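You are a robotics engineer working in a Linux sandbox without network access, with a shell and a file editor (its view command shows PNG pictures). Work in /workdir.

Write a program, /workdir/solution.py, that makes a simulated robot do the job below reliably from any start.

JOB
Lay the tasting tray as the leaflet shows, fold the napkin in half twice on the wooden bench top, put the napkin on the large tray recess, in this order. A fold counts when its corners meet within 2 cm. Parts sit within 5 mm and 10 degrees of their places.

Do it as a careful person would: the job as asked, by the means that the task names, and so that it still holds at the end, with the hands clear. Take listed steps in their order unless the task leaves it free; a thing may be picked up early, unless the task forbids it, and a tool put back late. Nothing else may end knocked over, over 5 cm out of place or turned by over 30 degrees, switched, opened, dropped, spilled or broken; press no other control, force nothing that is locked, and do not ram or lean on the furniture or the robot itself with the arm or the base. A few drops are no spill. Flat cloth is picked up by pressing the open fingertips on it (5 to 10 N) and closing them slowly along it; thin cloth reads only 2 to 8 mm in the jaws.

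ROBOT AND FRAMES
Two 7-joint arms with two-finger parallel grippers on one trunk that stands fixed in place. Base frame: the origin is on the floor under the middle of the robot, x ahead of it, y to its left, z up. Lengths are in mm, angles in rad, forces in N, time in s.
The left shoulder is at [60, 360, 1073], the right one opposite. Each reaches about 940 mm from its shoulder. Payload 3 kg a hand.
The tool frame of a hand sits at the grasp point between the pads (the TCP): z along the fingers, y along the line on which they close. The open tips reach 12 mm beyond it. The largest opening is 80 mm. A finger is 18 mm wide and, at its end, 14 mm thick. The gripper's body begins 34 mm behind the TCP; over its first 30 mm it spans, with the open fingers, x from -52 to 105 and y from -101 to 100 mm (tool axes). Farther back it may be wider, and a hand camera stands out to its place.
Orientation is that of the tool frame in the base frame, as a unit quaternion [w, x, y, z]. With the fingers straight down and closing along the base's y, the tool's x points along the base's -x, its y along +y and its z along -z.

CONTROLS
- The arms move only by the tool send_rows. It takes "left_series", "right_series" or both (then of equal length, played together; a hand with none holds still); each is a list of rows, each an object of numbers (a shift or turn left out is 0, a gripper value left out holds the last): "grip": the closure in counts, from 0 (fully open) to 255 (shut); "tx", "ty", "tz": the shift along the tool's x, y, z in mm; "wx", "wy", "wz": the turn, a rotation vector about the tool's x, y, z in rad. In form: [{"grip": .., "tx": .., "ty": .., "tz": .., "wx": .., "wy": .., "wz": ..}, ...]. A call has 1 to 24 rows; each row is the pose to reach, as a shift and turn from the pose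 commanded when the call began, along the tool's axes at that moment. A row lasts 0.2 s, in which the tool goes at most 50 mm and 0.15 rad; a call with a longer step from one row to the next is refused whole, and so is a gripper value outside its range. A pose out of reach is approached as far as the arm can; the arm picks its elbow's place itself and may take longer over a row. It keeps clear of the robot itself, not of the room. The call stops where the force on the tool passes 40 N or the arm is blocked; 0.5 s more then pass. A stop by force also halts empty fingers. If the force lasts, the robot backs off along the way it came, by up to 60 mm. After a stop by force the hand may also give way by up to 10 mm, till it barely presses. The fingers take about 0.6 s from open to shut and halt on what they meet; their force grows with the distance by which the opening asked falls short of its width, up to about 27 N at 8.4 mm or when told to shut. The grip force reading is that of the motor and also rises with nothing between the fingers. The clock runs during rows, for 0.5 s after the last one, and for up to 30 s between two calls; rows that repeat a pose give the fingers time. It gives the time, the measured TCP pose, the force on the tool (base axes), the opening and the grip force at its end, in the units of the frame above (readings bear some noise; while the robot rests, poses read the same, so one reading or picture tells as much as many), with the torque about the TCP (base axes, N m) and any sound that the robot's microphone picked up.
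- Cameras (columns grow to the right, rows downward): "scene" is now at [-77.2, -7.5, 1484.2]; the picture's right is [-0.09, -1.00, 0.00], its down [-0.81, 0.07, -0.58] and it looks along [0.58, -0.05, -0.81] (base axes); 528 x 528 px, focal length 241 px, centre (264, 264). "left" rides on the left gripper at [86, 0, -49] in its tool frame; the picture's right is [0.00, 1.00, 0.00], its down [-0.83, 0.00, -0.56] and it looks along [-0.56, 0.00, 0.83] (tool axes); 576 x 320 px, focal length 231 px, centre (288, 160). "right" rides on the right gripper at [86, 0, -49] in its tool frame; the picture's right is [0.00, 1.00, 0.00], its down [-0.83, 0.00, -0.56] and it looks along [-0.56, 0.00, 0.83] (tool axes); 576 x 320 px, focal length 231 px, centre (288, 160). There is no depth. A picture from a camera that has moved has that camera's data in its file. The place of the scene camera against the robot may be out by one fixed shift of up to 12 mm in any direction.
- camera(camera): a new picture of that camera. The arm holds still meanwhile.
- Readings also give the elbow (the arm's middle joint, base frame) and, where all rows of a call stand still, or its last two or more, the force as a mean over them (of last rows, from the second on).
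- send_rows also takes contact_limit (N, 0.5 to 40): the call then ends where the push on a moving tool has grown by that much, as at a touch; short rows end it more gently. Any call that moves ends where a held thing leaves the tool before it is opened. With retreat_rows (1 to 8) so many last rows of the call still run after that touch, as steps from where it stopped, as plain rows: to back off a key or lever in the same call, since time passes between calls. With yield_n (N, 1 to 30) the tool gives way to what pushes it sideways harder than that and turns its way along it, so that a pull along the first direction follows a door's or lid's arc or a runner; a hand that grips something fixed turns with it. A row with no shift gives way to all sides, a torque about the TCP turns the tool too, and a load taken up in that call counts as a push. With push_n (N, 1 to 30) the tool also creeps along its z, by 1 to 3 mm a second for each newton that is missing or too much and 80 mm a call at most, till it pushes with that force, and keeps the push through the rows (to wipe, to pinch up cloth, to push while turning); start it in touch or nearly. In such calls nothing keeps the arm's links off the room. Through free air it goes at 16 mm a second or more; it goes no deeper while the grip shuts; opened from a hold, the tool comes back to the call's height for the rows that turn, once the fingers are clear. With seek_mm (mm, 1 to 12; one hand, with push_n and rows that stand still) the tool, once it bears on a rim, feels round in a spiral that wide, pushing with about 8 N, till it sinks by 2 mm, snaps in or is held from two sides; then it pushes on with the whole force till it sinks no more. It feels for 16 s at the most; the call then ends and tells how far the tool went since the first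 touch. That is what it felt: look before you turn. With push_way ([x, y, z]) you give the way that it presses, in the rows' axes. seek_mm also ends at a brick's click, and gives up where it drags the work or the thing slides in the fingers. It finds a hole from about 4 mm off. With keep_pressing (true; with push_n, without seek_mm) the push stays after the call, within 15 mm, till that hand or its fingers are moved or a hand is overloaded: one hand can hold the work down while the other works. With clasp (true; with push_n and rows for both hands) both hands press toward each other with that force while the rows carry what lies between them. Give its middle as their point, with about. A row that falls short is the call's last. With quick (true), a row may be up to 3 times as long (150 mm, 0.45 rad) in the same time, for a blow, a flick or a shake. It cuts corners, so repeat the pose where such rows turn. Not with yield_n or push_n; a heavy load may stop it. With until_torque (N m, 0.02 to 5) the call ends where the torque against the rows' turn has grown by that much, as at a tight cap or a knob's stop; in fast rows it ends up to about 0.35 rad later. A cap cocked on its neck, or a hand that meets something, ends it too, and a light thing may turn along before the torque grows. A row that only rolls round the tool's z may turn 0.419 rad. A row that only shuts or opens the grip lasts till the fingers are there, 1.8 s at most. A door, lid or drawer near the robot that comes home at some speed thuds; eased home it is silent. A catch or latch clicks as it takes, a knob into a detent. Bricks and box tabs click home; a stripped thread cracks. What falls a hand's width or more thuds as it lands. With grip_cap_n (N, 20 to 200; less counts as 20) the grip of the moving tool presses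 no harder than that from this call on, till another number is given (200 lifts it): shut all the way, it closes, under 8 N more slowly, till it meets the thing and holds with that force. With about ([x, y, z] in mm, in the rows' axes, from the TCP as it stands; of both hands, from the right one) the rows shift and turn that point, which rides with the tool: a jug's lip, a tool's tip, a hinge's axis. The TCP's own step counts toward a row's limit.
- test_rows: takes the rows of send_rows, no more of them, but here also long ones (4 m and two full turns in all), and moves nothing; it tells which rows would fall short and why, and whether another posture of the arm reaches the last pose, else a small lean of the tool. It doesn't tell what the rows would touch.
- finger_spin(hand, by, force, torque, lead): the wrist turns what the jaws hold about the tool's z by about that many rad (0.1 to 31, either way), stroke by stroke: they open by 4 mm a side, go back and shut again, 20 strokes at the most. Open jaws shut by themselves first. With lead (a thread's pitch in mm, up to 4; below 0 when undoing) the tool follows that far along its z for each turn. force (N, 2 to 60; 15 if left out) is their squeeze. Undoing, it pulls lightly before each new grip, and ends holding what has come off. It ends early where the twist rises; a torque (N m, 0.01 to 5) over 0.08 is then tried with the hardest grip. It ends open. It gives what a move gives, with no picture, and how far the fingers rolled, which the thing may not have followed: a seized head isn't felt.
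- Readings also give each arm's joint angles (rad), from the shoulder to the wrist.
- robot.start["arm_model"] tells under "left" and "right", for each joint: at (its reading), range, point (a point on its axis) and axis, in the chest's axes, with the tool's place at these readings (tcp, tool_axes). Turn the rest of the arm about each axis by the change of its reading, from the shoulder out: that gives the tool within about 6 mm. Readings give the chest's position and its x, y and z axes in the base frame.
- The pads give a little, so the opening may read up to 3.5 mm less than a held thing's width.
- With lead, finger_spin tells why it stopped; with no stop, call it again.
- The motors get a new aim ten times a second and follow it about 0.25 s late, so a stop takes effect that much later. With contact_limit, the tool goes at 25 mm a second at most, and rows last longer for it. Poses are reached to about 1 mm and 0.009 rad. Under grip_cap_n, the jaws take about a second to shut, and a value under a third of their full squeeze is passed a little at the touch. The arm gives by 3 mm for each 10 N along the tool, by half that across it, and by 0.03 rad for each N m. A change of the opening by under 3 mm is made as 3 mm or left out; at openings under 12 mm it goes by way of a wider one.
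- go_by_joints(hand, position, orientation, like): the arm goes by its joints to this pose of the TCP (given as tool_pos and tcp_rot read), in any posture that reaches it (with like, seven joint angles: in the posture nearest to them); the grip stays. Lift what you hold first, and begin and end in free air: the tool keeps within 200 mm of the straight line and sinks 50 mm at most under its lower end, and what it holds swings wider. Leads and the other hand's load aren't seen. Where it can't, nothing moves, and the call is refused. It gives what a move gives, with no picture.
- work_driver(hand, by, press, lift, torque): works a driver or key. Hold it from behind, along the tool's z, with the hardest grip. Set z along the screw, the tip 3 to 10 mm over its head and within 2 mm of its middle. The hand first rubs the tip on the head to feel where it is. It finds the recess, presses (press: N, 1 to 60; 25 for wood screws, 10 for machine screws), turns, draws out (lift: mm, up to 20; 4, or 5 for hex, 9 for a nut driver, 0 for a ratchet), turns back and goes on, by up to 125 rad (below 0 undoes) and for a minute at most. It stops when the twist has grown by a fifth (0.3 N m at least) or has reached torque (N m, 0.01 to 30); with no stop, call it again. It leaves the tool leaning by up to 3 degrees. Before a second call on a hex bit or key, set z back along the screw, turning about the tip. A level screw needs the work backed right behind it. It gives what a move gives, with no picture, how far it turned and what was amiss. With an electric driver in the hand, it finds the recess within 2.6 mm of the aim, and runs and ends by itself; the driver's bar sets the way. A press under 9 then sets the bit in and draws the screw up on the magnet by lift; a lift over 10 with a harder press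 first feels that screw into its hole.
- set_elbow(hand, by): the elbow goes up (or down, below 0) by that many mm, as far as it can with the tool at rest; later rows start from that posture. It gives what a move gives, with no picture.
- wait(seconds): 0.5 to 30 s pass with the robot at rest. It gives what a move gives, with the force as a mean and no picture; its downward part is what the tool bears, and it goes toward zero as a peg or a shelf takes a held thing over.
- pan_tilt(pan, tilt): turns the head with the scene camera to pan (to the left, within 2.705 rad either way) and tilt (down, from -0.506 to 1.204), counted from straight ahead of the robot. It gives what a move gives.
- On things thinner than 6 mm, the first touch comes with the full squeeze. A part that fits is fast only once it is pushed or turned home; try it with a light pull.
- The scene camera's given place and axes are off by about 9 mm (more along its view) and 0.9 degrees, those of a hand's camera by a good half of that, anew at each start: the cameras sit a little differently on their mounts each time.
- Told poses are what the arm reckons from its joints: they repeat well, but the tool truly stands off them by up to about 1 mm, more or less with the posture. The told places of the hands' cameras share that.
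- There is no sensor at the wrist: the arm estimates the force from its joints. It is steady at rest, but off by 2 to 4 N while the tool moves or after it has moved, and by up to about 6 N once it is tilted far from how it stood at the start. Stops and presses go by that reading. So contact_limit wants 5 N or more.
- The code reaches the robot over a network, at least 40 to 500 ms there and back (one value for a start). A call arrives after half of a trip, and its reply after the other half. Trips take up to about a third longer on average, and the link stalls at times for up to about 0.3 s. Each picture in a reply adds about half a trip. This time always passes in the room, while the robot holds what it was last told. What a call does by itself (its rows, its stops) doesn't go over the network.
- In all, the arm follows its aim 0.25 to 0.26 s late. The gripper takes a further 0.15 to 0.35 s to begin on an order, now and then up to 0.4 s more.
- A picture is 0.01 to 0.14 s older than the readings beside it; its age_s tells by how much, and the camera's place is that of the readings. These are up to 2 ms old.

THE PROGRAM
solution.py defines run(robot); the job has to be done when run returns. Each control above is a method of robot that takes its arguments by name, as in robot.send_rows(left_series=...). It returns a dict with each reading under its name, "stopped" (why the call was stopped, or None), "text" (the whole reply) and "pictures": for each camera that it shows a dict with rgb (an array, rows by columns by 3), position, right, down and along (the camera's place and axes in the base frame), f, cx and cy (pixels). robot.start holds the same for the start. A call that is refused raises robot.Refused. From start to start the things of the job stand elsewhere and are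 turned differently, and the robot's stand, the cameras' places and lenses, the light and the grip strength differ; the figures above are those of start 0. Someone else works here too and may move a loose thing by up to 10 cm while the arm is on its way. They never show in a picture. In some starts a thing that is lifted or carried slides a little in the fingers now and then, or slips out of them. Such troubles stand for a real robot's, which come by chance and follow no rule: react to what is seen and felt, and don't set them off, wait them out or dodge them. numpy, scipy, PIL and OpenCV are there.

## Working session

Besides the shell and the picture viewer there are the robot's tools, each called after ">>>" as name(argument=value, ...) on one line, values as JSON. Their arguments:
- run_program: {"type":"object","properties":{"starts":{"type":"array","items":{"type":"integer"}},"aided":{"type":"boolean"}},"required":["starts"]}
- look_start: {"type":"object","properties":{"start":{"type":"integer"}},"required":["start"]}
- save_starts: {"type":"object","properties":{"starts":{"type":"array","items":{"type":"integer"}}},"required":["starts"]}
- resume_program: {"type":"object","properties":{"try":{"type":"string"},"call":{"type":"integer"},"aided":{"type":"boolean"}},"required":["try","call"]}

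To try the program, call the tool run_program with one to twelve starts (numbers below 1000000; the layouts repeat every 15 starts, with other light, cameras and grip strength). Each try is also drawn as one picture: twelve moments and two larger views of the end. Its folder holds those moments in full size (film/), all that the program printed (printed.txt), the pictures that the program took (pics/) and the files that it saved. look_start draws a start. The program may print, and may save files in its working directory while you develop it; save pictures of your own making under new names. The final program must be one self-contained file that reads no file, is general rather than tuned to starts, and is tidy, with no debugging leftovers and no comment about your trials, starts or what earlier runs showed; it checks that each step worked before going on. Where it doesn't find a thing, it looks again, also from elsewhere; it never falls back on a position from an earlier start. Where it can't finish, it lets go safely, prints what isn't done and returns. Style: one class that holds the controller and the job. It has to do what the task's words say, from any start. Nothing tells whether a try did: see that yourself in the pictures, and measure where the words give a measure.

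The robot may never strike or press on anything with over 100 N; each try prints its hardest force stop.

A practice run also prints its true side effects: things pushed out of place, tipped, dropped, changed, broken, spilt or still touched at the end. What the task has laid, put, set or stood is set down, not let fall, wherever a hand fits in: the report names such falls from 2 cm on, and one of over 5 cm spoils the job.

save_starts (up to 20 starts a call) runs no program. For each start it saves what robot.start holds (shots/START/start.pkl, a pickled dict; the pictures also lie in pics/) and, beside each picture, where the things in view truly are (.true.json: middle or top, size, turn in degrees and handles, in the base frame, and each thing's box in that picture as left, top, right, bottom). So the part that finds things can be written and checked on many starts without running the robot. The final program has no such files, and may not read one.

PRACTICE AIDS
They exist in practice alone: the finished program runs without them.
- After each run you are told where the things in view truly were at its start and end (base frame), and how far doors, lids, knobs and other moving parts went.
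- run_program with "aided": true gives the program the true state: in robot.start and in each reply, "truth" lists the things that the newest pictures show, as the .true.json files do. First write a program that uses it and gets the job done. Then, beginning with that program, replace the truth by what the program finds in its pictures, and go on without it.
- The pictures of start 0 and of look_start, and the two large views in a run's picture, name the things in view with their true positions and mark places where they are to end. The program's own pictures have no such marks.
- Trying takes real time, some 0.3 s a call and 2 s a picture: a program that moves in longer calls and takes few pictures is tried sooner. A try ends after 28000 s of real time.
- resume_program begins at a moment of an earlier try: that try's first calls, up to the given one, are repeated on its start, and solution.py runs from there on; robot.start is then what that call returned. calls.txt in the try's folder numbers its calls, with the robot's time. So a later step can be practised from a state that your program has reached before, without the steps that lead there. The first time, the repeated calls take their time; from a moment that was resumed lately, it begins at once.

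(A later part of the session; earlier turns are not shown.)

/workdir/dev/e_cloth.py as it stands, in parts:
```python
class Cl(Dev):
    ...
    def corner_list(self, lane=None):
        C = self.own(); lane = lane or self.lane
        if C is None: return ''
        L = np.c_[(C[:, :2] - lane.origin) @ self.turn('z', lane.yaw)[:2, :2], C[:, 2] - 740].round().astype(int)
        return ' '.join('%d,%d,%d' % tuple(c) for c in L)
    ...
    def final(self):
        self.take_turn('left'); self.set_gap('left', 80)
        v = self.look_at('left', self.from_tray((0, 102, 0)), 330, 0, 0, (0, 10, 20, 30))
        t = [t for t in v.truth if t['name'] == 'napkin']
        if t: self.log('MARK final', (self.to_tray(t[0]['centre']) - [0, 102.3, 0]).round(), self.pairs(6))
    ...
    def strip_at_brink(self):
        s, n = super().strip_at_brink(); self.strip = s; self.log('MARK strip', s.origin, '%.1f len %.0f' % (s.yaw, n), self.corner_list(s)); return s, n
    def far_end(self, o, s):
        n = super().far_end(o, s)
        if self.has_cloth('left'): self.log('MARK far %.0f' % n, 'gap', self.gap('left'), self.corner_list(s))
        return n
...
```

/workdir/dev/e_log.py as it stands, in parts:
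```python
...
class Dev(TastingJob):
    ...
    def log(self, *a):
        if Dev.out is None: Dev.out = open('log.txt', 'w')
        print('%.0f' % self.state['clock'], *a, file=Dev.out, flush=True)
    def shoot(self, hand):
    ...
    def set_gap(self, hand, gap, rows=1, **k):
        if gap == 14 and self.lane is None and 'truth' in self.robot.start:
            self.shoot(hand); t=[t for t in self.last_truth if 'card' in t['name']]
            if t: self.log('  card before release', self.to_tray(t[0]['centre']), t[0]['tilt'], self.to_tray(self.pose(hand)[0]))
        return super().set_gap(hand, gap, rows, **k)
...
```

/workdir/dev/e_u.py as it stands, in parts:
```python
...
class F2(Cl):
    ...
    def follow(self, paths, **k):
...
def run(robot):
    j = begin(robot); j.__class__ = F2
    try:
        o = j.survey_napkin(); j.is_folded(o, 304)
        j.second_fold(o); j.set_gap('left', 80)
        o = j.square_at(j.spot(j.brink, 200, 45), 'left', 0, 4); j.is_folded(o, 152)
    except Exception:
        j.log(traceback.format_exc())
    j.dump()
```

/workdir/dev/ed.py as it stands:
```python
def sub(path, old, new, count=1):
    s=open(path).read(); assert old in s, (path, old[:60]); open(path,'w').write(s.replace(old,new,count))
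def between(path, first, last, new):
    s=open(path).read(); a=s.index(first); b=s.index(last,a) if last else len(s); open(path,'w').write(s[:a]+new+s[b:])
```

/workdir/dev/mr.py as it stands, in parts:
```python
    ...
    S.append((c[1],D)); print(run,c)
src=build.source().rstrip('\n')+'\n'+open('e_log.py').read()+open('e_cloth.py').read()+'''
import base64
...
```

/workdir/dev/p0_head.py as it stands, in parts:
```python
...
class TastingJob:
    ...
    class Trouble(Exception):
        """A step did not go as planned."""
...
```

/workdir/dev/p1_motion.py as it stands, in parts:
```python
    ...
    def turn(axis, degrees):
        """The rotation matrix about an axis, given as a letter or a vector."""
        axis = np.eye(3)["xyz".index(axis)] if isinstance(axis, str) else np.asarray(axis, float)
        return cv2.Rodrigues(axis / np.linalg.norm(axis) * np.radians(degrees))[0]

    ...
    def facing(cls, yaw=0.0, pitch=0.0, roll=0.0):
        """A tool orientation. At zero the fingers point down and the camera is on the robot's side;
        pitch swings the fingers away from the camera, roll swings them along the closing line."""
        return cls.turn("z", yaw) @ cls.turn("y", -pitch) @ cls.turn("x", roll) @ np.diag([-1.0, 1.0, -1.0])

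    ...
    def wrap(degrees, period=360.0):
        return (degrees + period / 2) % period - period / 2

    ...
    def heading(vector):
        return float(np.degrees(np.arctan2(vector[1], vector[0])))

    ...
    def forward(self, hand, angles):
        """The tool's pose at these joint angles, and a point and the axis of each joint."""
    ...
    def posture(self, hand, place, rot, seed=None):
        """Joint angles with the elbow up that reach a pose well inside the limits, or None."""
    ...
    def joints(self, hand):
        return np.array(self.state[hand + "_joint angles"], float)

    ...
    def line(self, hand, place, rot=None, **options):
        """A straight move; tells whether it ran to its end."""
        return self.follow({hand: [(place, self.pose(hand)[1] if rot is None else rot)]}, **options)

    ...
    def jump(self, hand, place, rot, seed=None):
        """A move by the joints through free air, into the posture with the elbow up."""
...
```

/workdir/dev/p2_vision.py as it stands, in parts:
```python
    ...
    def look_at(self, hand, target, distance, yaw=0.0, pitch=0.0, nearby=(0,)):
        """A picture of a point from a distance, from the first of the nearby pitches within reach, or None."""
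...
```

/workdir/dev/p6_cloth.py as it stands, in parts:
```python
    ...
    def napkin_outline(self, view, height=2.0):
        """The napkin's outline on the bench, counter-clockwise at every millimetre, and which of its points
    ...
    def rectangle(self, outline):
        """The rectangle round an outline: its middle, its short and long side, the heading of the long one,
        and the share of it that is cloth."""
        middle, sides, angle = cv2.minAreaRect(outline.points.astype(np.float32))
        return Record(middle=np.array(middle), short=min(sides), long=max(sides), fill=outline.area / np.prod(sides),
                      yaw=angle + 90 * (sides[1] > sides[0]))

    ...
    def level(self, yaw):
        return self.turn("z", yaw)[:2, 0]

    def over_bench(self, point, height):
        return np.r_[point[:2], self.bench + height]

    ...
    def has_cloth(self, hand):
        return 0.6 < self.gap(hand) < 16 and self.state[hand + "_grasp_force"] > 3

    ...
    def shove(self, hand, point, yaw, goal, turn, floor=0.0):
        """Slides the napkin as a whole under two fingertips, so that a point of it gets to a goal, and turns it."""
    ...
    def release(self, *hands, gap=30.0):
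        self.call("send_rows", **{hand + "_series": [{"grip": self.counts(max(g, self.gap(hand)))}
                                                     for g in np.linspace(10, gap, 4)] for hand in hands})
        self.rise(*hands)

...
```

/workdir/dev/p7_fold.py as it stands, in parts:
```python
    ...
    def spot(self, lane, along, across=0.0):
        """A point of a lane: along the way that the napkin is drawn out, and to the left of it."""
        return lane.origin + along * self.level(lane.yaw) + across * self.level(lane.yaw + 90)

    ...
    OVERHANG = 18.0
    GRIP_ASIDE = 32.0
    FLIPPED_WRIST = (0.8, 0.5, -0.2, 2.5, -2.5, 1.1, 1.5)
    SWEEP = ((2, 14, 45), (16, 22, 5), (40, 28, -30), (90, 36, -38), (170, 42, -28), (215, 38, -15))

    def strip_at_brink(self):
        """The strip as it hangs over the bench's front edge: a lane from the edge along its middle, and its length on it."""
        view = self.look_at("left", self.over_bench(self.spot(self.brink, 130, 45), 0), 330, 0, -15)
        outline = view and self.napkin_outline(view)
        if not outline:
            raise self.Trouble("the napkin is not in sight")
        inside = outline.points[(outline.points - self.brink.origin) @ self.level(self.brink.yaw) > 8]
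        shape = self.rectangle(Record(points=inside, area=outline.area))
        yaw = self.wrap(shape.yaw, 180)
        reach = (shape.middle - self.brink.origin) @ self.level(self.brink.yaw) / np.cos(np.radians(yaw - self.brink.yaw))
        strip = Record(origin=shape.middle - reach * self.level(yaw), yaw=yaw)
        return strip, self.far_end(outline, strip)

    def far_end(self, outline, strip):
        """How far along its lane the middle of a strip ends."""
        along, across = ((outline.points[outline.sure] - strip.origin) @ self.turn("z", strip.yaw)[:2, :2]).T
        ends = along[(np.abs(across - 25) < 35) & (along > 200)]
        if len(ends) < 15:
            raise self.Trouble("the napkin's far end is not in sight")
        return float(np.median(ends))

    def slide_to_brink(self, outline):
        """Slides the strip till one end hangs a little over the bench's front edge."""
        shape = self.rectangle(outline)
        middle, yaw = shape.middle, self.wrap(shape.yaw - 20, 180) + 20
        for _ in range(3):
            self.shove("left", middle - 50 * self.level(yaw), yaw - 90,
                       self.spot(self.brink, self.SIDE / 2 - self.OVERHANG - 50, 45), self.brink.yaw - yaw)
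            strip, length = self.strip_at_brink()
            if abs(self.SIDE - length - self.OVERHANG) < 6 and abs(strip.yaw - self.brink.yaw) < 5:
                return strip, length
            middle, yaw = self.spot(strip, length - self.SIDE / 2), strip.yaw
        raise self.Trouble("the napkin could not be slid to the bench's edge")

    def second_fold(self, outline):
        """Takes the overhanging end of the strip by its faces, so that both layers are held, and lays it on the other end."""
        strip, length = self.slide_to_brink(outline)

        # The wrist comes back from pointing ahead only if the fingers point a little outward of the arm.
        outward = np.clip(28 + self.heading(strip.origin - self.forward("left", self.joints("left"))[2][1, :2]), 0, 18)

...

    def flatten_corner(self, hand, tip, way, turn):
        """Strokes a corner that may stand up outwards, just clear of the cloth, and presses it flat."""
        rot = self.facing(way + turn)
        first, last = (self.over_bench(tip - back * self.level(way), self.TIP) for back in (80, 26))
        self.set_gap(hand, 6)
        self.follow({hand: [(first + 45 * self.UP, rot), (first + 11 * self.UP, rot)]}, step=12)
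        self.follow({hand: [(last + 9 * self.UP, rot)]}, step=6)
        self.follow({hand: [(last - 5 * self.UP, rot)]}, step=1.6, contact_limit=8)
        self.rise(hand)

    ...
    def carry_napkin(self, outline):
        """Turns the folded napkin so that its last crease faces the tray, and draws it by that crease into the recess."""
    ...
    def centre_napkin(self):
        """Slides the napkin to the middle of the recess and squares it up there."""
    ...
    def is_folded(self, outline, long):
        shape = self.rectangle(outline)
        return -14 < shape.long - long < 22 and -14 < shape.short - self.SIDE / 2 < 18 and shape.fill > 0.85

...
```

View /tmp/a.png

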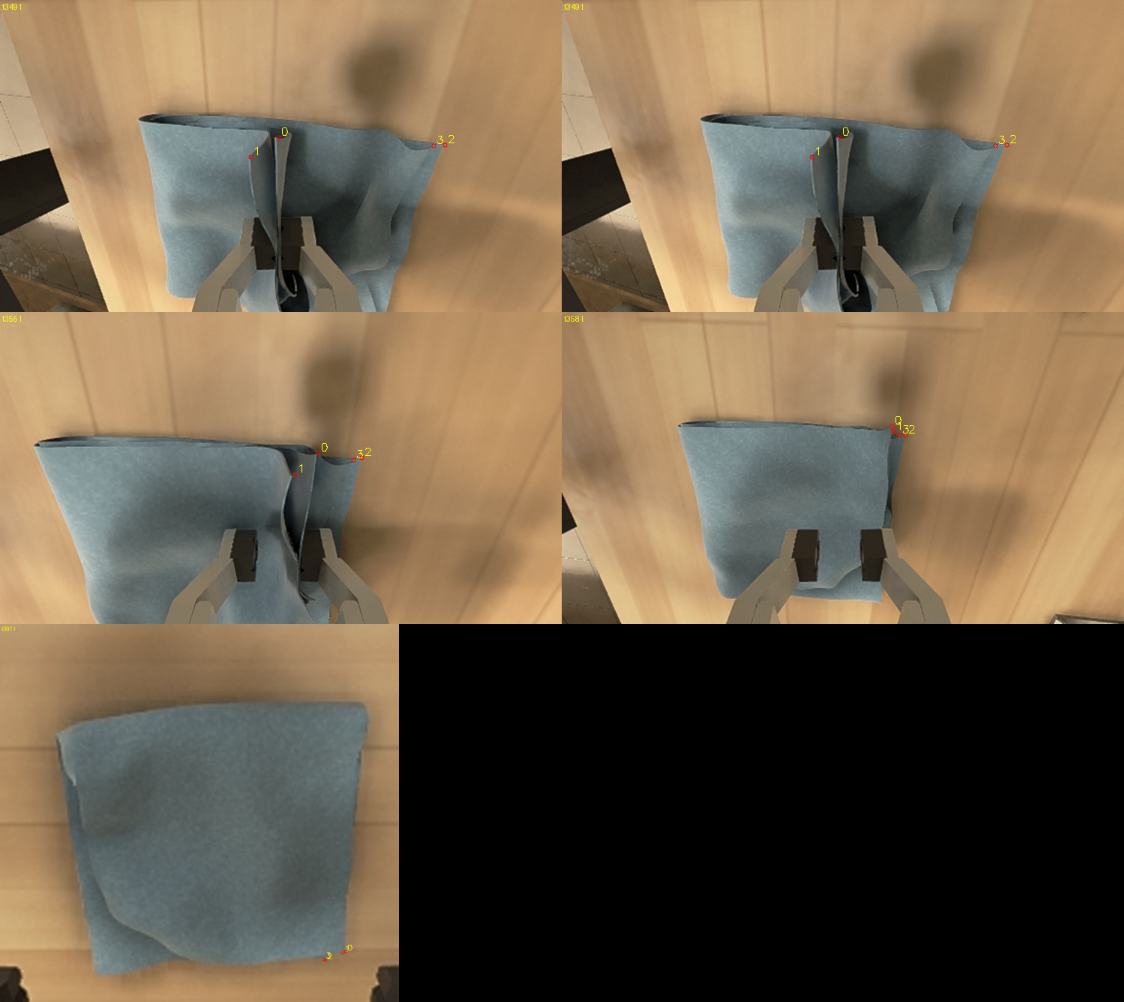

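```bash
cd /workdir/dev; python3 - <<'E'
from ed import *
sub('p7_fold.py','GRIP_ASIDE = 32.0','GRIP_ASIDE = 20.0')
sub('p7_fold.py','((2, 14, 45), (16, 22, 5), (40, 28, -30), (90, 36, -38), (170, 42, -28), (215, 38, -15))','((2, 15, 48), (17, 25, 12), (44, 30, -12), (100, 36, -15), (215, 38, -10))')
between('p7_fold.py','    def strip_at_brink(self):','    def flatten_corner(self','''    def strip_at_brink(self):
        """The strip as it hangs over the bench's front edge, as a lane from that edge along its middle.
        It tells the strip's length on the bench, and how far to the left its open side lies at the edge."""
        view = self.look_at("left", self.over_bench(self.spot(self.brink, 130, 45), 0), 330, 0, -15)
        outline = view and self.napkin_outline(view)
        if not outline:
            raise self.Trouble("the napkin is not in sight")
        inside = outline.points[(outline.points - self.brink.origin) @ self.level(self.brink.yaw) > 8]
        shape = self.rectangle(Record(points=inside, area=outline.area))
        yaw = self.wrap(shape.yaw, 180)
        reach = (shape.middle - self.brink.origin) @ self.level(self.brink.yaw) / np.cos(np.radians(yaw - self.brink.yaw))
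        strip = Record(origin=shape.middle - reach * self.level(yaw), yaw=yaw)
        along, across = self.on_lane(strip, outline.points).T
        strip.side = float(np.median(across[(np.abs(along - 8) < 10) & (across > 0)]))
        strip.length, strip.far_side = self.far_corner(outline, strip)
        return strip

    def on_lane(self, lane, points):
        return (points - lane.origin) @ self.turn("z", lane.yaw)[:2, :2]

    def far_corner(self, outline, strip):
        """Where the open corner at a strip's far end lies on the strip's lane."""
        points = self.on_lane(strip, outline.points[outline.sure])
        tip = points[np.argmax(points.sum(1))]
        near = points[np.linalg.norm(points - tip, axis=1) < 22]
        if len(near) < 30 or tip[0] < 200:
            raise self.Trouble("the napkin's far end is not in sight")
        return np.percentile(near, 85, axis=0)

    def slide_to_brink(self, outline):
        """Slides the strip till one end hangs a little over the bench's front edge: not so far that it droops."""
        shape = self.rectangle(outline)
        middle, yaw = shape.middle, self.wrap(shape.yaw - 20, 180) + 20
        for _ in range(3):
            self.shove("left", middle - 50 * self.level(yaw), yaw - 90,
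                       self.spot(self.brink, self.SIDE / 2 - self.OVERHANG - 50, 45), self.brink.yaw - yaw)
            strip = self.strip_at_brink()
            if abs(self.SIDE - strip.length - self.OVERHANG) < 4 and abs(strip.yaw - self.brink.yaw) < 4:
                return strip
            middle, yaw = self.spot(strip, strip.length - self.SIDE / 2), strip.yaw
        raise self.Trouble("the napkin could not be slid to the bench's edge")

    def second_fold(self, outline):
        """Takes the overhanging end of the strip by its faces, so that both layers are held, and lays it on the other end."""
        strip = self.slide_to_brink(outline)

        # The wrist comes back from pointing ahead only if the fingers point a little outward of the arm.
        outward = np.clip(28 + self.heading(strip.origin - self.forward("left", self.joints("left"))[2][1, :2]), 0, 18)

        def station(along, height, roll, side=strip.side):
            """The pose with the fingertips there, rolled less if it is out of reach."""
            tips = self.over_bench(self.spot(strip, along, side - self.GRIP_INSIDE), height)
            rots = [self.facing(strip.yaw - 90, 0, roll + extra) @ self.turn("y", outward) for extra in range(0, 31, 6)]
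            poses = [(tips - self.TIP * rot[:, 2], rot) for rot in rots]
            return next((pose for pose in poses if roll > 20 or self.posture("left", *pose) is not None), poses[0])

        self.set_gap("left", 80)
        if not (self.jump("left", *station(-70, 110, 70), self.FLIPPED_WRIST) and self.line("left", *station(-55, -6, 75))
                and self.line("left", *station(5, -6, 75), step=5, contact_limit=8)):
            raise self.Trouble("the left hand was stopped on its way to the bench's edge")
        # The lower finger rises close along the bench's front, so that it gets under all that hangs there.
        self.follow({"left": [(*station(-4 + gap / 7.5, -gap / 14, 75), gap) for gap in (64, 48, 32, 16, 8, 0, 0, 0)]})
        sweep = [station(*values) for values in self.SWEEP]
        if not (self.has_cloth("left") and self.follow({"left": sweep}, step=10) and self.has_cloth("left")):
            raise self.Trouble("the napkin's end did not stay in the fingers")
        outline = self.napkin_outline(self.shoot("left"))
        if not outline:
            raise self.Trouble("the napkin is not in sight")
        far, side = self.far_corner(outline, strip)
        end = far - (self.SIDE - strip.length) - 10
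        self.follow({"left": [station(end - 3, 32, -10, side), station(end, 14, -5, side)]}, step=6)
        self.release("left", gap=20)
        self.flatten_corner("left", self.spot(strip, far, side), strip.yaw + 45, -180)

    def flatten_corner(self''')
sub('p7_fold.py','GRIP_ASIDE = 20.0','GRIP_INSIDE = 54.0')
sub('e_cloth.py',"s, n = super().strip_at_brink(); self.strip = s; self.log('MARK strip', s.origin, '%.1f len %.0f' % (s.yaw, n), self.corner_list(s)); return s, n","s = self.strip = super().strip_at_brink(); self.log('MARK strip', s.origin, '%.1f len %.0f sides %.0f %.0f' % (s.yaw, s.length, s.side, s.far_side), self.corner_list(s)); return s")
sub('e_cloth.py',"""    def far_end(self, o, s):
        n = super().far_end(o, s)
        if self.has_cloth('left'): self.log('MARK far %.0f' % n,""","""    def far_corner(self, o, s):
        n = super().far_corner(o, s)
        if self.has_cloth('left'): self.log('MARK far', n,""")
E
grep -n "def flatten_corner" p7_fold.py; cat ed.py
python3 - <<'E'
s=open('/workdir/dev/e_u.py').read()
s=s.replace("j.is_folded(o, 152)\n    except","j.is_folded(o, 152)\n        j.carry_napkin(o); j.centre_napkin(); j.final()\n    except")
open('/workdir/dev/e_u.py','w').write(s)
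E
python3 mr.py x e_u.py 042_start1@139
```

```text
281:    def flatten_corner(self    def flatten_corner(self, hand, tip, way, turn):
def sub(path, old, new, count=1):
    s=open(path).read(); assert old in s, (path, old[:60]); open(path,'w').write(s.replace(old,new,count))
def between(path, first, last, new):
    s=open(path).read(); a=s.index(first); b=s.index(last,a) if last else len(s); open(path,'w').write(s[:a]+new+s[b:])
042_start1 (139, 290.8, 'camera')
Traceback (most recent call last):
  File "/workdir/dev/mr.py", line 26, in <module>
    open('/workdir/solution.py','w').write(src); compile(src,'s','exec')
                                                 ~~~~~~~^^^^^^^^^^^^^^^^
  File "s", line 1918
    def flatten_corner(self    def flatten_corner(self, hand, tip, way, turn):
                               ^^^
SyntaxError: invalid syntax
```

```bash
cd /workdir/dev; ls; wc -l p*.py e_*.py; cat p7_fold.py
```

```text
base0.py
build.py
cal.pkl
cv.py
data.py
dd.py
e_1.py
e_2.py
e_3.py
e_4.py
e_5.py
e_6.py
e_7.py
e_8.py
e_9.py
e_cloth.py
e_collect.py
e_f2.py
e_k2.py
e_lay.py
e_log.py
e_m.py
e_q.py
e_u.py
e_ul.py
e_v.py
ed.py
f2v.py
fake.py
hg.py
hh.py
hl.py
hs.py
lg.sh
lr.py
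lv.py
mr.py
mv.py
nl.sh
ns.py
old2_p6.txt
old2_p7.txt
old3_p6.txt
old3_p7.txt
old4_p6.txt
old4_p7.txt
old5_p6.txt
old5_p7.txt
old6_wipe.txt
old_p6.txt
old_p7.txt
p0_head.py
p1_motion.py
p2_vision.py
p3_tray.py
p4_parts.py
p5_lay.py
p6_cloth.py
p7_fold.py
pv.py
rb.py
rs.py
rv.py
seq.py
show.py
sv.py
t_brink.py
t_card.py
t_choc.py
t_col.py
t_h.py
t_heap.py
t_hold.py
t_hold2.py
t_hold3.py
t_ik.py
t_lane.py
t_like.py
t_pad.py
t_parts.py
t_r.py
t_route.py
t_shape.py
t_track.py
t_tray.py
t_tray2.py
tl.py
tv.py
z.py
zz.py
    40 p0_head.py
   218 p1_motion.py
    98 p2_vision.py
   114 p3_tray.py
   286 p4_parts.py
   592 p5_lay.py
   289 p6_cloth.py
   364 p7_fold.py
    19 pv.py
    24 e_1.py
    29 e_2.py
    31 e_3.py
    22 e_4.py
    32 e_5.py
    12 e_6.py
    12 e_7.py
    30 e_8.py
    29 e_9.py
    89 e_cloth.py
    47 e_collect.py
    68 e_f2.py
    33 e_k2.py
    11 e_lay.py
    73 e_log.py
    52 e_m.py
    17 e_q.py
    54 e_u.py
    27 e_ul.py
   100 e_v.py
  2812 total
    # ------------------------------------------------------------------ spreading the napkin

    SIDE = 304.0
    # The napkin is drawn out aslant, as the right hand reaches only the near right of the free bench.
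    LANE_YAW = -35.0

    def find_lane(self, view):
        """Chooses the stretch of bare bench on which the napkin is drawn out and folded."""
        cell = 2.0
        cells = self.grid(self.tray[:2] + [-400, 60], self.tray[:2] + [220, 860], cell, self.bench + 2)
        pixels = self.project(view, cells)
        seen = self.sample(view.clear, pixels) > 0.99
        rosy, cool, light = np.moveaxis(self.sample(self.tones(view), pixels), -1, 0)
        napkin = ndimage.binary_opening(self.sample(self.likeness(view, "napkin"), pixels) > 0.3, iterations=3)
        napkin = ndimage.binary_dilation(ndimage.binary_fill_holes(napkin), iterations=14)
        rough = np.abs(light - ndimage.median_filter(light, 15)) > 0.2
        taken = ((np.abs(rosy) > 0.07) | (np.abs(cool) > 0.13) | rough) & seen & ~napkin
        taken = self.ring_mean(taken.astype(np.float32), 0, 4) > 0.15
        taken |= (np.abs(self.to_tray(cells)[..., :2]) < self.TRAY_HALF).all(-1) | (np.cumsum(seen, 0) == 0)
        crowding = np.clip(1 - ndimage.distance_transform_edt(~taken) * cell / 25, 0, 1).astype(np.float32)
        patch = self.grid((-250, -250), (251, 251), cell, 0.0) @ self.turn("z", self.LANE_YAW)
        needed = (patch[..., 0] > 0.15 * patch[..., 1] - 55) & (patch[..., 0] < 156) & (np.abs(patch[..., 1]) < self.SIDE / 2)
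        cost = cv2.filter2D(crowding, -1, needed.astype(np.float32), borderType=cv2.BORDER_REPLICATE)
        far_right = cells[..., :2] + self.turn("z", self.LANE_YAW)[:2, :2] @ [self.SIDE / 2, -self.SIDE / 2]
        stretch = np.linalg.norm(far_right - self.forward("right", self.joints("right"))[2][1, :2], axis=-1)
        cost += 0.5 * cells[..., 0] + 0.3 * cells[..., 1] + 8 * np.maximum(stretch - 790, 0)
        row, column = np.unravel_index(np.argmin(cost), cost.shape)
        self.lane = Record(origin=cells[row, column, :2], yaw=self.LANE_YAW)

    def find_brink(self):
        """Measures the bench's front edge, and chooses the place on it in front of the free bench."""
        middle = self.from_tray((-170, 400, 0))[:2]
        for _ in range(3):
            view = self.look_at("left", self.over_bench(middle, 0), 320, 0, -28, (0, 10))
            points = [] if view is None else self.brink_points(view, middle)
            if len(points) >= 3:
                slope = np.median([(a[0] - b[0]) / (a[1] - b[1]) for a, b in itertools.combinations(points, 2)])
                y = self.from_tray((0, self.TRAY_HALF[1], 0))[1] + 132
                self.brink = Record(origin=np.array([np.median([x + slope * (y - there) for x, there in points]), y]),
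                                    yaw=-np.degrees(np.arctan(slope)))
                return
            middle = middle - [60, 0]
        raise self.Trouble("the bench's front edge is not in sight")

    def brink_points(self, view, middle):
        """Points of the bench's front edge: where the wood ends, on strips that run towards the robot."""
        cells = self.grid(middle + [-200, -140], middle + [100, 140], 1.0, self.bench)
        pixels = self.project(view, cells)
        bands = np.median(self.sample(self.tones(view), pixels).reshape(len(cells), -1, 40, 3), 2)
        seen = self.sample(view.clear, pixels).reshape(len(cells), -1, 40).min(2) > 0.99
        wood = (np.abs(bands[..., 0]) < 0.07) & (np.abs(bands[..., 1]) < 0.13) & seen
        steps = np.linalg.norm(ndimage.gaussian_filter1d(bands * [3, 3, 1], 1.5, axis=0, order=1), axis=-1)
        rows = np.flatnonzero(ndimage.binary_opening(wood.mean(1) > 0.4, iterations=8))
        if len(rows) == 0 or rows[0] < 12:
            return []
        best = rows[0] - 12 + np.argmax(steps[rows[0] - 12:rows[0] + 13], 0)
        return [cells[row, 40 * band + 20, :2] for band, row in enumerate(best)
                if seen[row - 6, band] and wood[row + 6, band] and not wood[row - 6, band]]

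    def spot(self, lane, along, across=0.0):
        """A point of a lane: along the way that the napkin is drawn out, and to the left of it."""
        return lane.origin + along * self.level(lane.yaw) + across * self.level(lane.yaw + 90)

    def along(self, lane, stations, span, across=0.0, step=14.0, **options):
        """Takes both hands through stations (along, height) of a lane, a span apart."""
        self.lead_pair([(self.spot(lane, along, across), height) for along, height in stations], lane.yaw, span,
                       step=step, **options)

    def survey_napkin(self):
        """The napkin's whole outline, seen from above with both hands out of the way."""
        self.take_turn("left")
        self.set_gap("left", 80)
        if self.brink is None:
            self.find_brink()
        places = [self.from_tray((x, y, 0)) for x, y in ((-55, 430), (-120, 500), (-20, 260), (-150, 250))]
        outline = None
        while places:
            view = self.look_at("left", self.over_bench(places.pop(0), 0), 380, 0, -15, (0, 10, 20))
            if view is None:
                continue
            if self.lane is None:
                self.find_lane(view)
            last, outline = outline, self.napkin_outline(view) or outline
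            if outline and (outline.sure.mean() > 0.97 or last):
                break
            if outline:
                places.insert(0, outline.points.mean(0) + [30, 0])
        if outline is None:
            raise self.Trouble("the napkin is not in sight")
        return outline

    def rim_hold(self, outline):
        """A place within the left hand's reach on the rim, a hand's width from one of the corners:
        best on a straight edge beside a square corner."""
        holds = []
        for corner, side in itertools.product(self.corners(outline), (-1, 1)):
            flaws = (self.crookedness(outline, corner.index + 8 * side, corner.index + 105 * side)
                     + abs(corner.opening - 90) / 6 + min(corner.blunt, 12) / 2 + 20 * (not corner.sure))
            holds.append((flaws, self.corner_at(outline, (corner.index + 80 * side) % len(outline.points), (2, 20))))
        for _, hold in sorted(holds, key=lambda entry: entry[0]):
            if self.pinching_pose("left", *self.aim_at(hold, (0, 180)), self.PINCH_GAP):
                return hold
        return self.farthest_corner(outline, [-1, 0])

    def take_two_corners(self, outline):
        """Gets two neighbouring corners into the hands. Hung from its rim, the napkin has a corner lowest; hung
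        from the rim and that corner, it has a neighbour of it lowest, which is drawn onto the bench and pinched."""
        if not self.pinch(left=self.aim_at(self.rim_hold(outline), (0, 180))):
            raise self.Trouble("the pinch at the napkin's rim caught nothing")
        yaw = float(np.clip(self.yaw_of("left"), -170, 70))
        self.lift_clear("left")
        self.lead(25, left=[((outline.points.mean(0) + self.spot(self.lane, 70)) / 2, 360, yaw),
                            (self.spot(self.brink, 90, -30), 570, yaw)])
        self.call("wait", seconds=1.5)
        self.catch_tip()
        length, stances = self.span(), ((-yaw, 0), (90, 30))
        self.along(self.brink, [(70, 340)], length - 60, 10, step=20, stances=((-yaw, 0), (80, 75)))
        self.along(self.brink, [(60, 340)], length - 40, 10, stances=stances)
        span = self.stretch(length + 50)
        if span < 315:
            raise self.Trouble("the napkin is not held by its rim")
        self.call("wait", seconds=1.0)
        self.along(self.brink, [(-55, 330), (-55, 130), (60, 110)], span, 20, step=18, stances=stances)
        self.lead_pair([(self.spot(self.brink, 265, 10), 110)], -8, span - 5, stances, step=14)
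        self.lead(left=[(self.spot(self.brink, 290, min(span / 2 - 30, 130)), 40, yaw)])
        self.release("left")
        self.take_corner(self.spot(self.brink, 95, 20))

    def put_napkin_down(self):
        """Gives up a hold on the napkin. Hung from one corner and drawn over the bench's front edge,
        it comes to lie in a heap from which the opposite corner stands out flat."""
        holders = [hand for hand in self.HANDS[::-1] if self.has_cloth(hand)]
        holder = min(holders, key=lambda hand: self.gap(hand) > self.ONE_LAYER, default=None)
        self.release(*(hand for hand in self.HANDS if hand != holder))
        if holder:
            self.take_turn(holder)
            here, yaw = self.pose(holder)[0], float(np.clip(self.yaw_of(holder), -90, 90))
            stations = [(here, max(here[2] - self.bench, 300))] + [
                (self.spot(self.brink, along, across), height)
                for along, across, height in ((20, 60, 460), (-35, 100, 460), (-35, 100, 300), (240, -45, 235), (225, -30, 50))]
            self.follow({holder: [self.reaching(holder, self.over_bench(point, height), yaw) for point, height in stations]},
                        step=20)
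            self.release(holder)

    # ------------------------------------------------------------------ folding the napkin

    def near_corners(self, outlines, yaw):
        """The left and the right corner of the edge that is nearest to one who faces this way."""
        if not all(outlines):
            raise self.Trouble("the napkin is not in sight")
        return [self.farthest_corner(outline, -self.level(yaw - 45 * side)) for outline, side in zip(outlines, (1, -1))]

    def trailing_corners(self, span):
        """Swings the held edge back over the half that lies on the lane, and looks at the two corners of that half."""
        for stations in ([(145, 140), (105, 128), (65, 98)], [(35, 75)]):
            self.along(self.lane, stations, span)
            corners = self.near_corners([self.napkin_outline(self.shoot(hand)) for hand in self.HANDS], self.LANE_YAW)
            if all(corner.sure for corner in corners):
                break
        return corners

    def draw_out(self):
        """Lets the napkin hang from both hands and lays its lower half on the lane.
        Returns that half's corners and the span at which the held edge is just taut."""
        self.lift_clear(*self.HANDS)
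        self.along(self.lane, [(20, 240), (-60, 330)], 222, step=18)
        span = self.stretch(self.SIDE)
        self.along(self.lane, [(-60, 330)], span)
        self.call("wait", seconds=1.0)
        far = 175.0
        self.along(self.lane, [(-45, 300), (65, 240), (far, 160)], span)
        corners = self.trailing_corners(span)
        short = (self.lane.origin - corners[1].tip) @ self.level(self.LANE_YAW)
        if short > 12:
            self.along(self.lane, [(105, 128), (145, 140), (min(far + short, 212), 160)], span)
            corners = self.trailing_corners(span)
        return corners, span

    def lay_corners(self, tips, span):
        """Lays the two held corners down flat with their tips at these points. The pinches have gathered the edge
        between them, so the hands move apart as they open."""
        yaws = self.heading(tips[0] - tips[1]) - 90 + np.array([-45, 45])
        ends = [tip + self.PINCH_DEPTH * self.level(yaw) for tip, yaw in zip(tips, yaws)]
        spread = self.unit(ends[0] - ends[1]) * max(np.linalg.norm(ends[0] - ends[1]) - span, 0) / 2
        back = 18 * self.level(yaws.mean())
        self.lead(8, **{hand: [(start + back, 62, yaw), (start, 32, yaw)]
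                        for hand, start, yaw in zip(self.HANDS, (ends[0] - spread, ends[1] + spread), yaws)})
        self.unpinch(left=spread, right=-spread)

    def first_fold(self, outline):
        """Opens the napkin, lays one half on the lane and the corners of the other half on its corners."""
        self.take_two_corners(outline)
        for _ in range(3):
            corners, span = self.draw_out()
            width = np.linalg.norm(corners[0].tip - corners[1].tip)
            if all(corner.clean for corner in corners) and abs(width - self.SIDE) < 14:
                return self.lay_corners([corner.tip for corner in corners], span)
            if width < 200 or span < 215:
                break
        raise self.Trouble("the napkin does not lie flat on the bench")

    OVERHANG = 18.0
    GRIP_INSIDE = 54.0
    FLIPPED_WRIST = (0.8, 0.5, -0.2, 2.5, -2.5, 1.1, 1.5)
    SWEEP = ((2, 15, 48), (17, 25, 12), (44, 30, -12), (100, 36, -15), (215, 38, -10))

    def strip_at_brink(self):
        """The strip as it hangs over the bench's front edge, as a lane from that edge along its middle.
        It tells the strip's length on the bench, and how far to the left its open side lies at the edge."""
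        view = self.look_at("left", self.over_bench(self.spot(self.brink, 130, 45), 0), 330, 0, -15)
        outline = view and self.napkin_outline(view)
        if not outline:
            raise self.Trouble("the napkin is not in sight")
        inside = outline.points[(outline.points - self.brink.origin) @ self.level(self.brink.yaw) > 8]
        shape = self.rectangle(Record(points=inside, area=outline.area))
        yaw = self.wrap(shape.yaw, 180)
        reach = (shape.middle - self.brink.origin) @ self.level(self.brink.yaw) / np.cos(np.radians(yaw - self.brink.yaw))
        strip = Record(origin=shape.middle - reach * self.level(yaw), yaw=yaw)
        along, across = self.on_lane(strip, outline.points).T
        strip.side = float(np.median(across[(np.abs(along - 8) < 10) & (across > 0)]))
        strip.length, strip.far_side = self.far_corner(outline, strip)
        return strip

    def on_lane(self, lane, points):
        return (points - lane.origin) @ self.turn("z", lane.yaw)[:2, :2]

    def far_corner(self, outline, strip):
        """Where the open corner at a strip's far end lies on the strip's lane."""
        points = self.on_lane(strip, outline.points[outline.sure])
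        tip = points[np.argmax(points.sum(1))]
        near = points[np.linalg.norm(points - tip, axis=1) < 22]
        if len(near) < 30 or tip[0] < 200:
            raise self.Trouble("the napkin's far end is not in sight")
        return np.percentile(near, 85, axis=0)

    def slide_to_brink(self, outline):
        """Slides the strip till one end hangs a little over the bench's front edge: not so far that it droops."""
        shape = self.rectangle(outline)
        middle, yaw = shape.middle, self.wrap(shape.yaw - 20, 180) + 20
        for _ in range(3):
            self.shove("left", middle - 50 * self.level(yaw), yaw - 90,
                       self.spot(self.brink, self.SIDE / 2 - self.OVERHANG - 50, 45), self.brink.yaw - yaw)
            strip = self.strip_at_brink()
            if abs(self.SIDE - strip.length - self.OVERHANG) < 4 and abs(strip.yaw - self.brink.yaw) < 4:
                return strip
            middle, yaw = self.spot(strip, strip.length - self.SIDE / 2), strip.yaw
        raise self.Trouble("the napkin could not be slid to the bench's edge")

    def second_fold(self, outline):
        """Takes the overhanging end of the strip by its faces, so that both layers are held, and lays it on the other end."""
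        strip = self.slide_to_brink(outline)

        # The wrist comes back from pointing ahead only if the fingers point a little outward of the arm.
        outward = np.clip(28 + self.heading(strip.origin - self.forward("left", self.joints("left"))[2][1, :2]), 0, 18)

        def station(along, height, roll, side=strip.side):
            """The pose with the fingertips there, rolled less if it is out of reach."""
            tips = self.over_bench(self.spot(strip, along, side - self.GRIP_INSIDE), height)
            rots = [self.facing(strip.yaw - 90, 0, roll + extra) @ self.turn("y", outward) for extra in range(0, 31, 6)]
            poses = [(tips - self.TIP * rot[:, 2], rot) for rot in rots]
            return next((pose for pose in poses if roll > 20 or self.posture("left", *pose) is not None), poses[0])

        self.set_gap("left", 80)
        if not (self.jump("left", *station(-70, 110, 70), self.FLIPPED_WRIST) and self.line("left", *station(-55, -6, 75))
                and self.line("left", *station(5, -6, 75), step=5, contact_limit=8)):
            raise self.Trouble("the left hand was stopped on its way to the bench's edge")
        # The lower finger rises close along the bench's front, so that it gets under all that hangs there.
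        self.follow({"left": [(*station(-4 + gap / 7.5, -gap / 14, 75), gap) for gap in (64, 48, 32, 16, 8, 0, 0, 0)]})
        sweep = [station(*values) for values in self.SWEEP]
        if not (self.has_cloth("left") and self.follow({"left": sweep}, step=10) and self.has_cloth("left")):
            raise self.Trouble("the napkin's end did not stay in the fingers")
        outline = self.napkin_outline(self.shoot("left"))
        if not outline:
            raise self.Trouble("the napkin is not in sight")
        far, side = self.far_corner(outline, strip)
        end = far - (self.SIDE - strip.length) - 10
        self.follow({"left": [station(end - 3, 32, -10, side), station(end, 14, -5, side)]}, step=6)
        self.release("left", gap=20)
        self.flatten_corner("left", self.spot(strip, far, side), strip.yaw + 45, -180)

    def flatten_corner(self    def flatten_corner(self, hand, tip, way, turn):
        """Strokes a corner that may stand up outwards, just clear of the cloth, and presses it flat."""
        rot = self.facing(way + turn)
        first, last = (self.over_bench(tip - back * self.level(way), self.TIP) for back in (80, 26))
        self.set_gap(hand, 6)
        self.follow({hand: [(first + 45 * self.UP, rot), (first + 11 * self.UP, rot)]}, step=12)
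        self.follow({hand: [(last + 9 * self.UP, rot)]}, step=6)
        self.follow({hand: [(last - 5 * self.UP, rot)]}, step=1.6, contact_limit=8)
        self.rise(hand)

    # ------------------------------------------------------------------ putting the napkin on the tray

    def square_at(self, point, hand, yaw, height):
        """The folded napkin's rectangle, seen from close by."""
        view = self.look_at(hand, self.over_bench(point, height), 250, yaw, -10, (0, 10, 20, 30))
        outline = view and self.napkin_outline(view, height)
        if not outline:
            raise self.Trouble("the napkin is not in sight")
        self.track_tray(view)
        return outline

    def carry_napkin(self, outline):
        """Turns the folded napkin so that its last crease faces the tray, and draws it by that crease into the recess."""
        square = self.rectangle(outline)
        start = self.spot(self.brink, 130, 25)
        self.shove("left", square.middle, -45, start, 90 - self.wrap(square.yaw, 90))
        outline = self.square_at(start, "left", 0, 4)
        square = self.rectangle(outline)
        yaw = self.wrap(square.yaw, 90) - 90
        local = (outline.points - square.middle) @ self.turn("z", yaw)[:2, :2]
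        crease = local[np.abs(local[:, 1]) < 12, 0].max()
        self.take_turn("right")
        if not any(self.pinch(36, right=(square.middle + (crease - depth) * self.level(yaw), yaw - np.arange(0, 41, 10)))
                   for depth in (9, 14)):
            raise self.Trouble("the pinch at the folded napkin caught nothing")
        self.lift_clear("right", height=42)
        self.lead(8, right=[(self.from_tray((x, y, 0)), height, self.tray[3] + turn) for x, y, height, turn in (
            (15, 175, 42, -70), (3, 80, 40, -90), (0, 36, 36, -90))])
        self.unpinch(36, self.TRAY_BASE, right=np.zeros(2))

    def centre_napkin(self):
        """Slides the napkin to the middle of the recess and squares it up there."""
        for _ in range(4):
            outline = self.square_at(self.seat_of_napkin(), "right", 0, self.TRAY_BASE + 4)
            square, goal = self.rectangle(outline), self.seat_of_napkin()
            askew = self.wrap(square.yaw - self.tray[3], 90)
            if not self.is_folded(outline, self.SIDE / 2):
                raise self.Trouble("the napkin has come unfolded")
            if np.linalg.norm(goal - square.middle) < 3 and abs(askew) < 5:
                return
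            near = -30 * self.level(self.tray[3])
            self.shove("right", square.middle + self.turn("z", askew)[:2, :2] @ near, self.tray[3] + askew / 2, goal + near, -askew,
                       self.TRAY_BASE)
        raise self.Trouble("the napkin is not in the middle of the recess")

    def seat_of_napkin(self):
        return self.from_tray((*self.HOLLOWS["napkin"][:2], 0))[:2]

    def is_folded(self, outline, long):
        shape = self.rectangle(outline)
        return -14 < shape.long - long < 22 and -14 < shape.short - self.SIDE / 2 < 18 and shape.fill > 0.85

    def do_napkin(self):
        folds = 0
        for _ in range(self.ROUNDS):
            try:
                outline = self.survey_napkin()
                if folds == 2 and self.is_folded(outline, self.SIDE / 2):
                    self.carry_napkin(outline)
                    self.centre_napkin()
                    return
                if folds == 1 and self.is_folded(outline, self.SIDE):
                    self.second_fold(outline)
                    folds = 2
                else:
                    folds = 0
                    self.first_fold(outline)
                    folds = 1
            except self.Trouble as trouble:
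                self.note(trouble)
                self.put_napkin_down()
        raise self.Trouble("the napkin could not be folded")

    ROUNDS = 5
```

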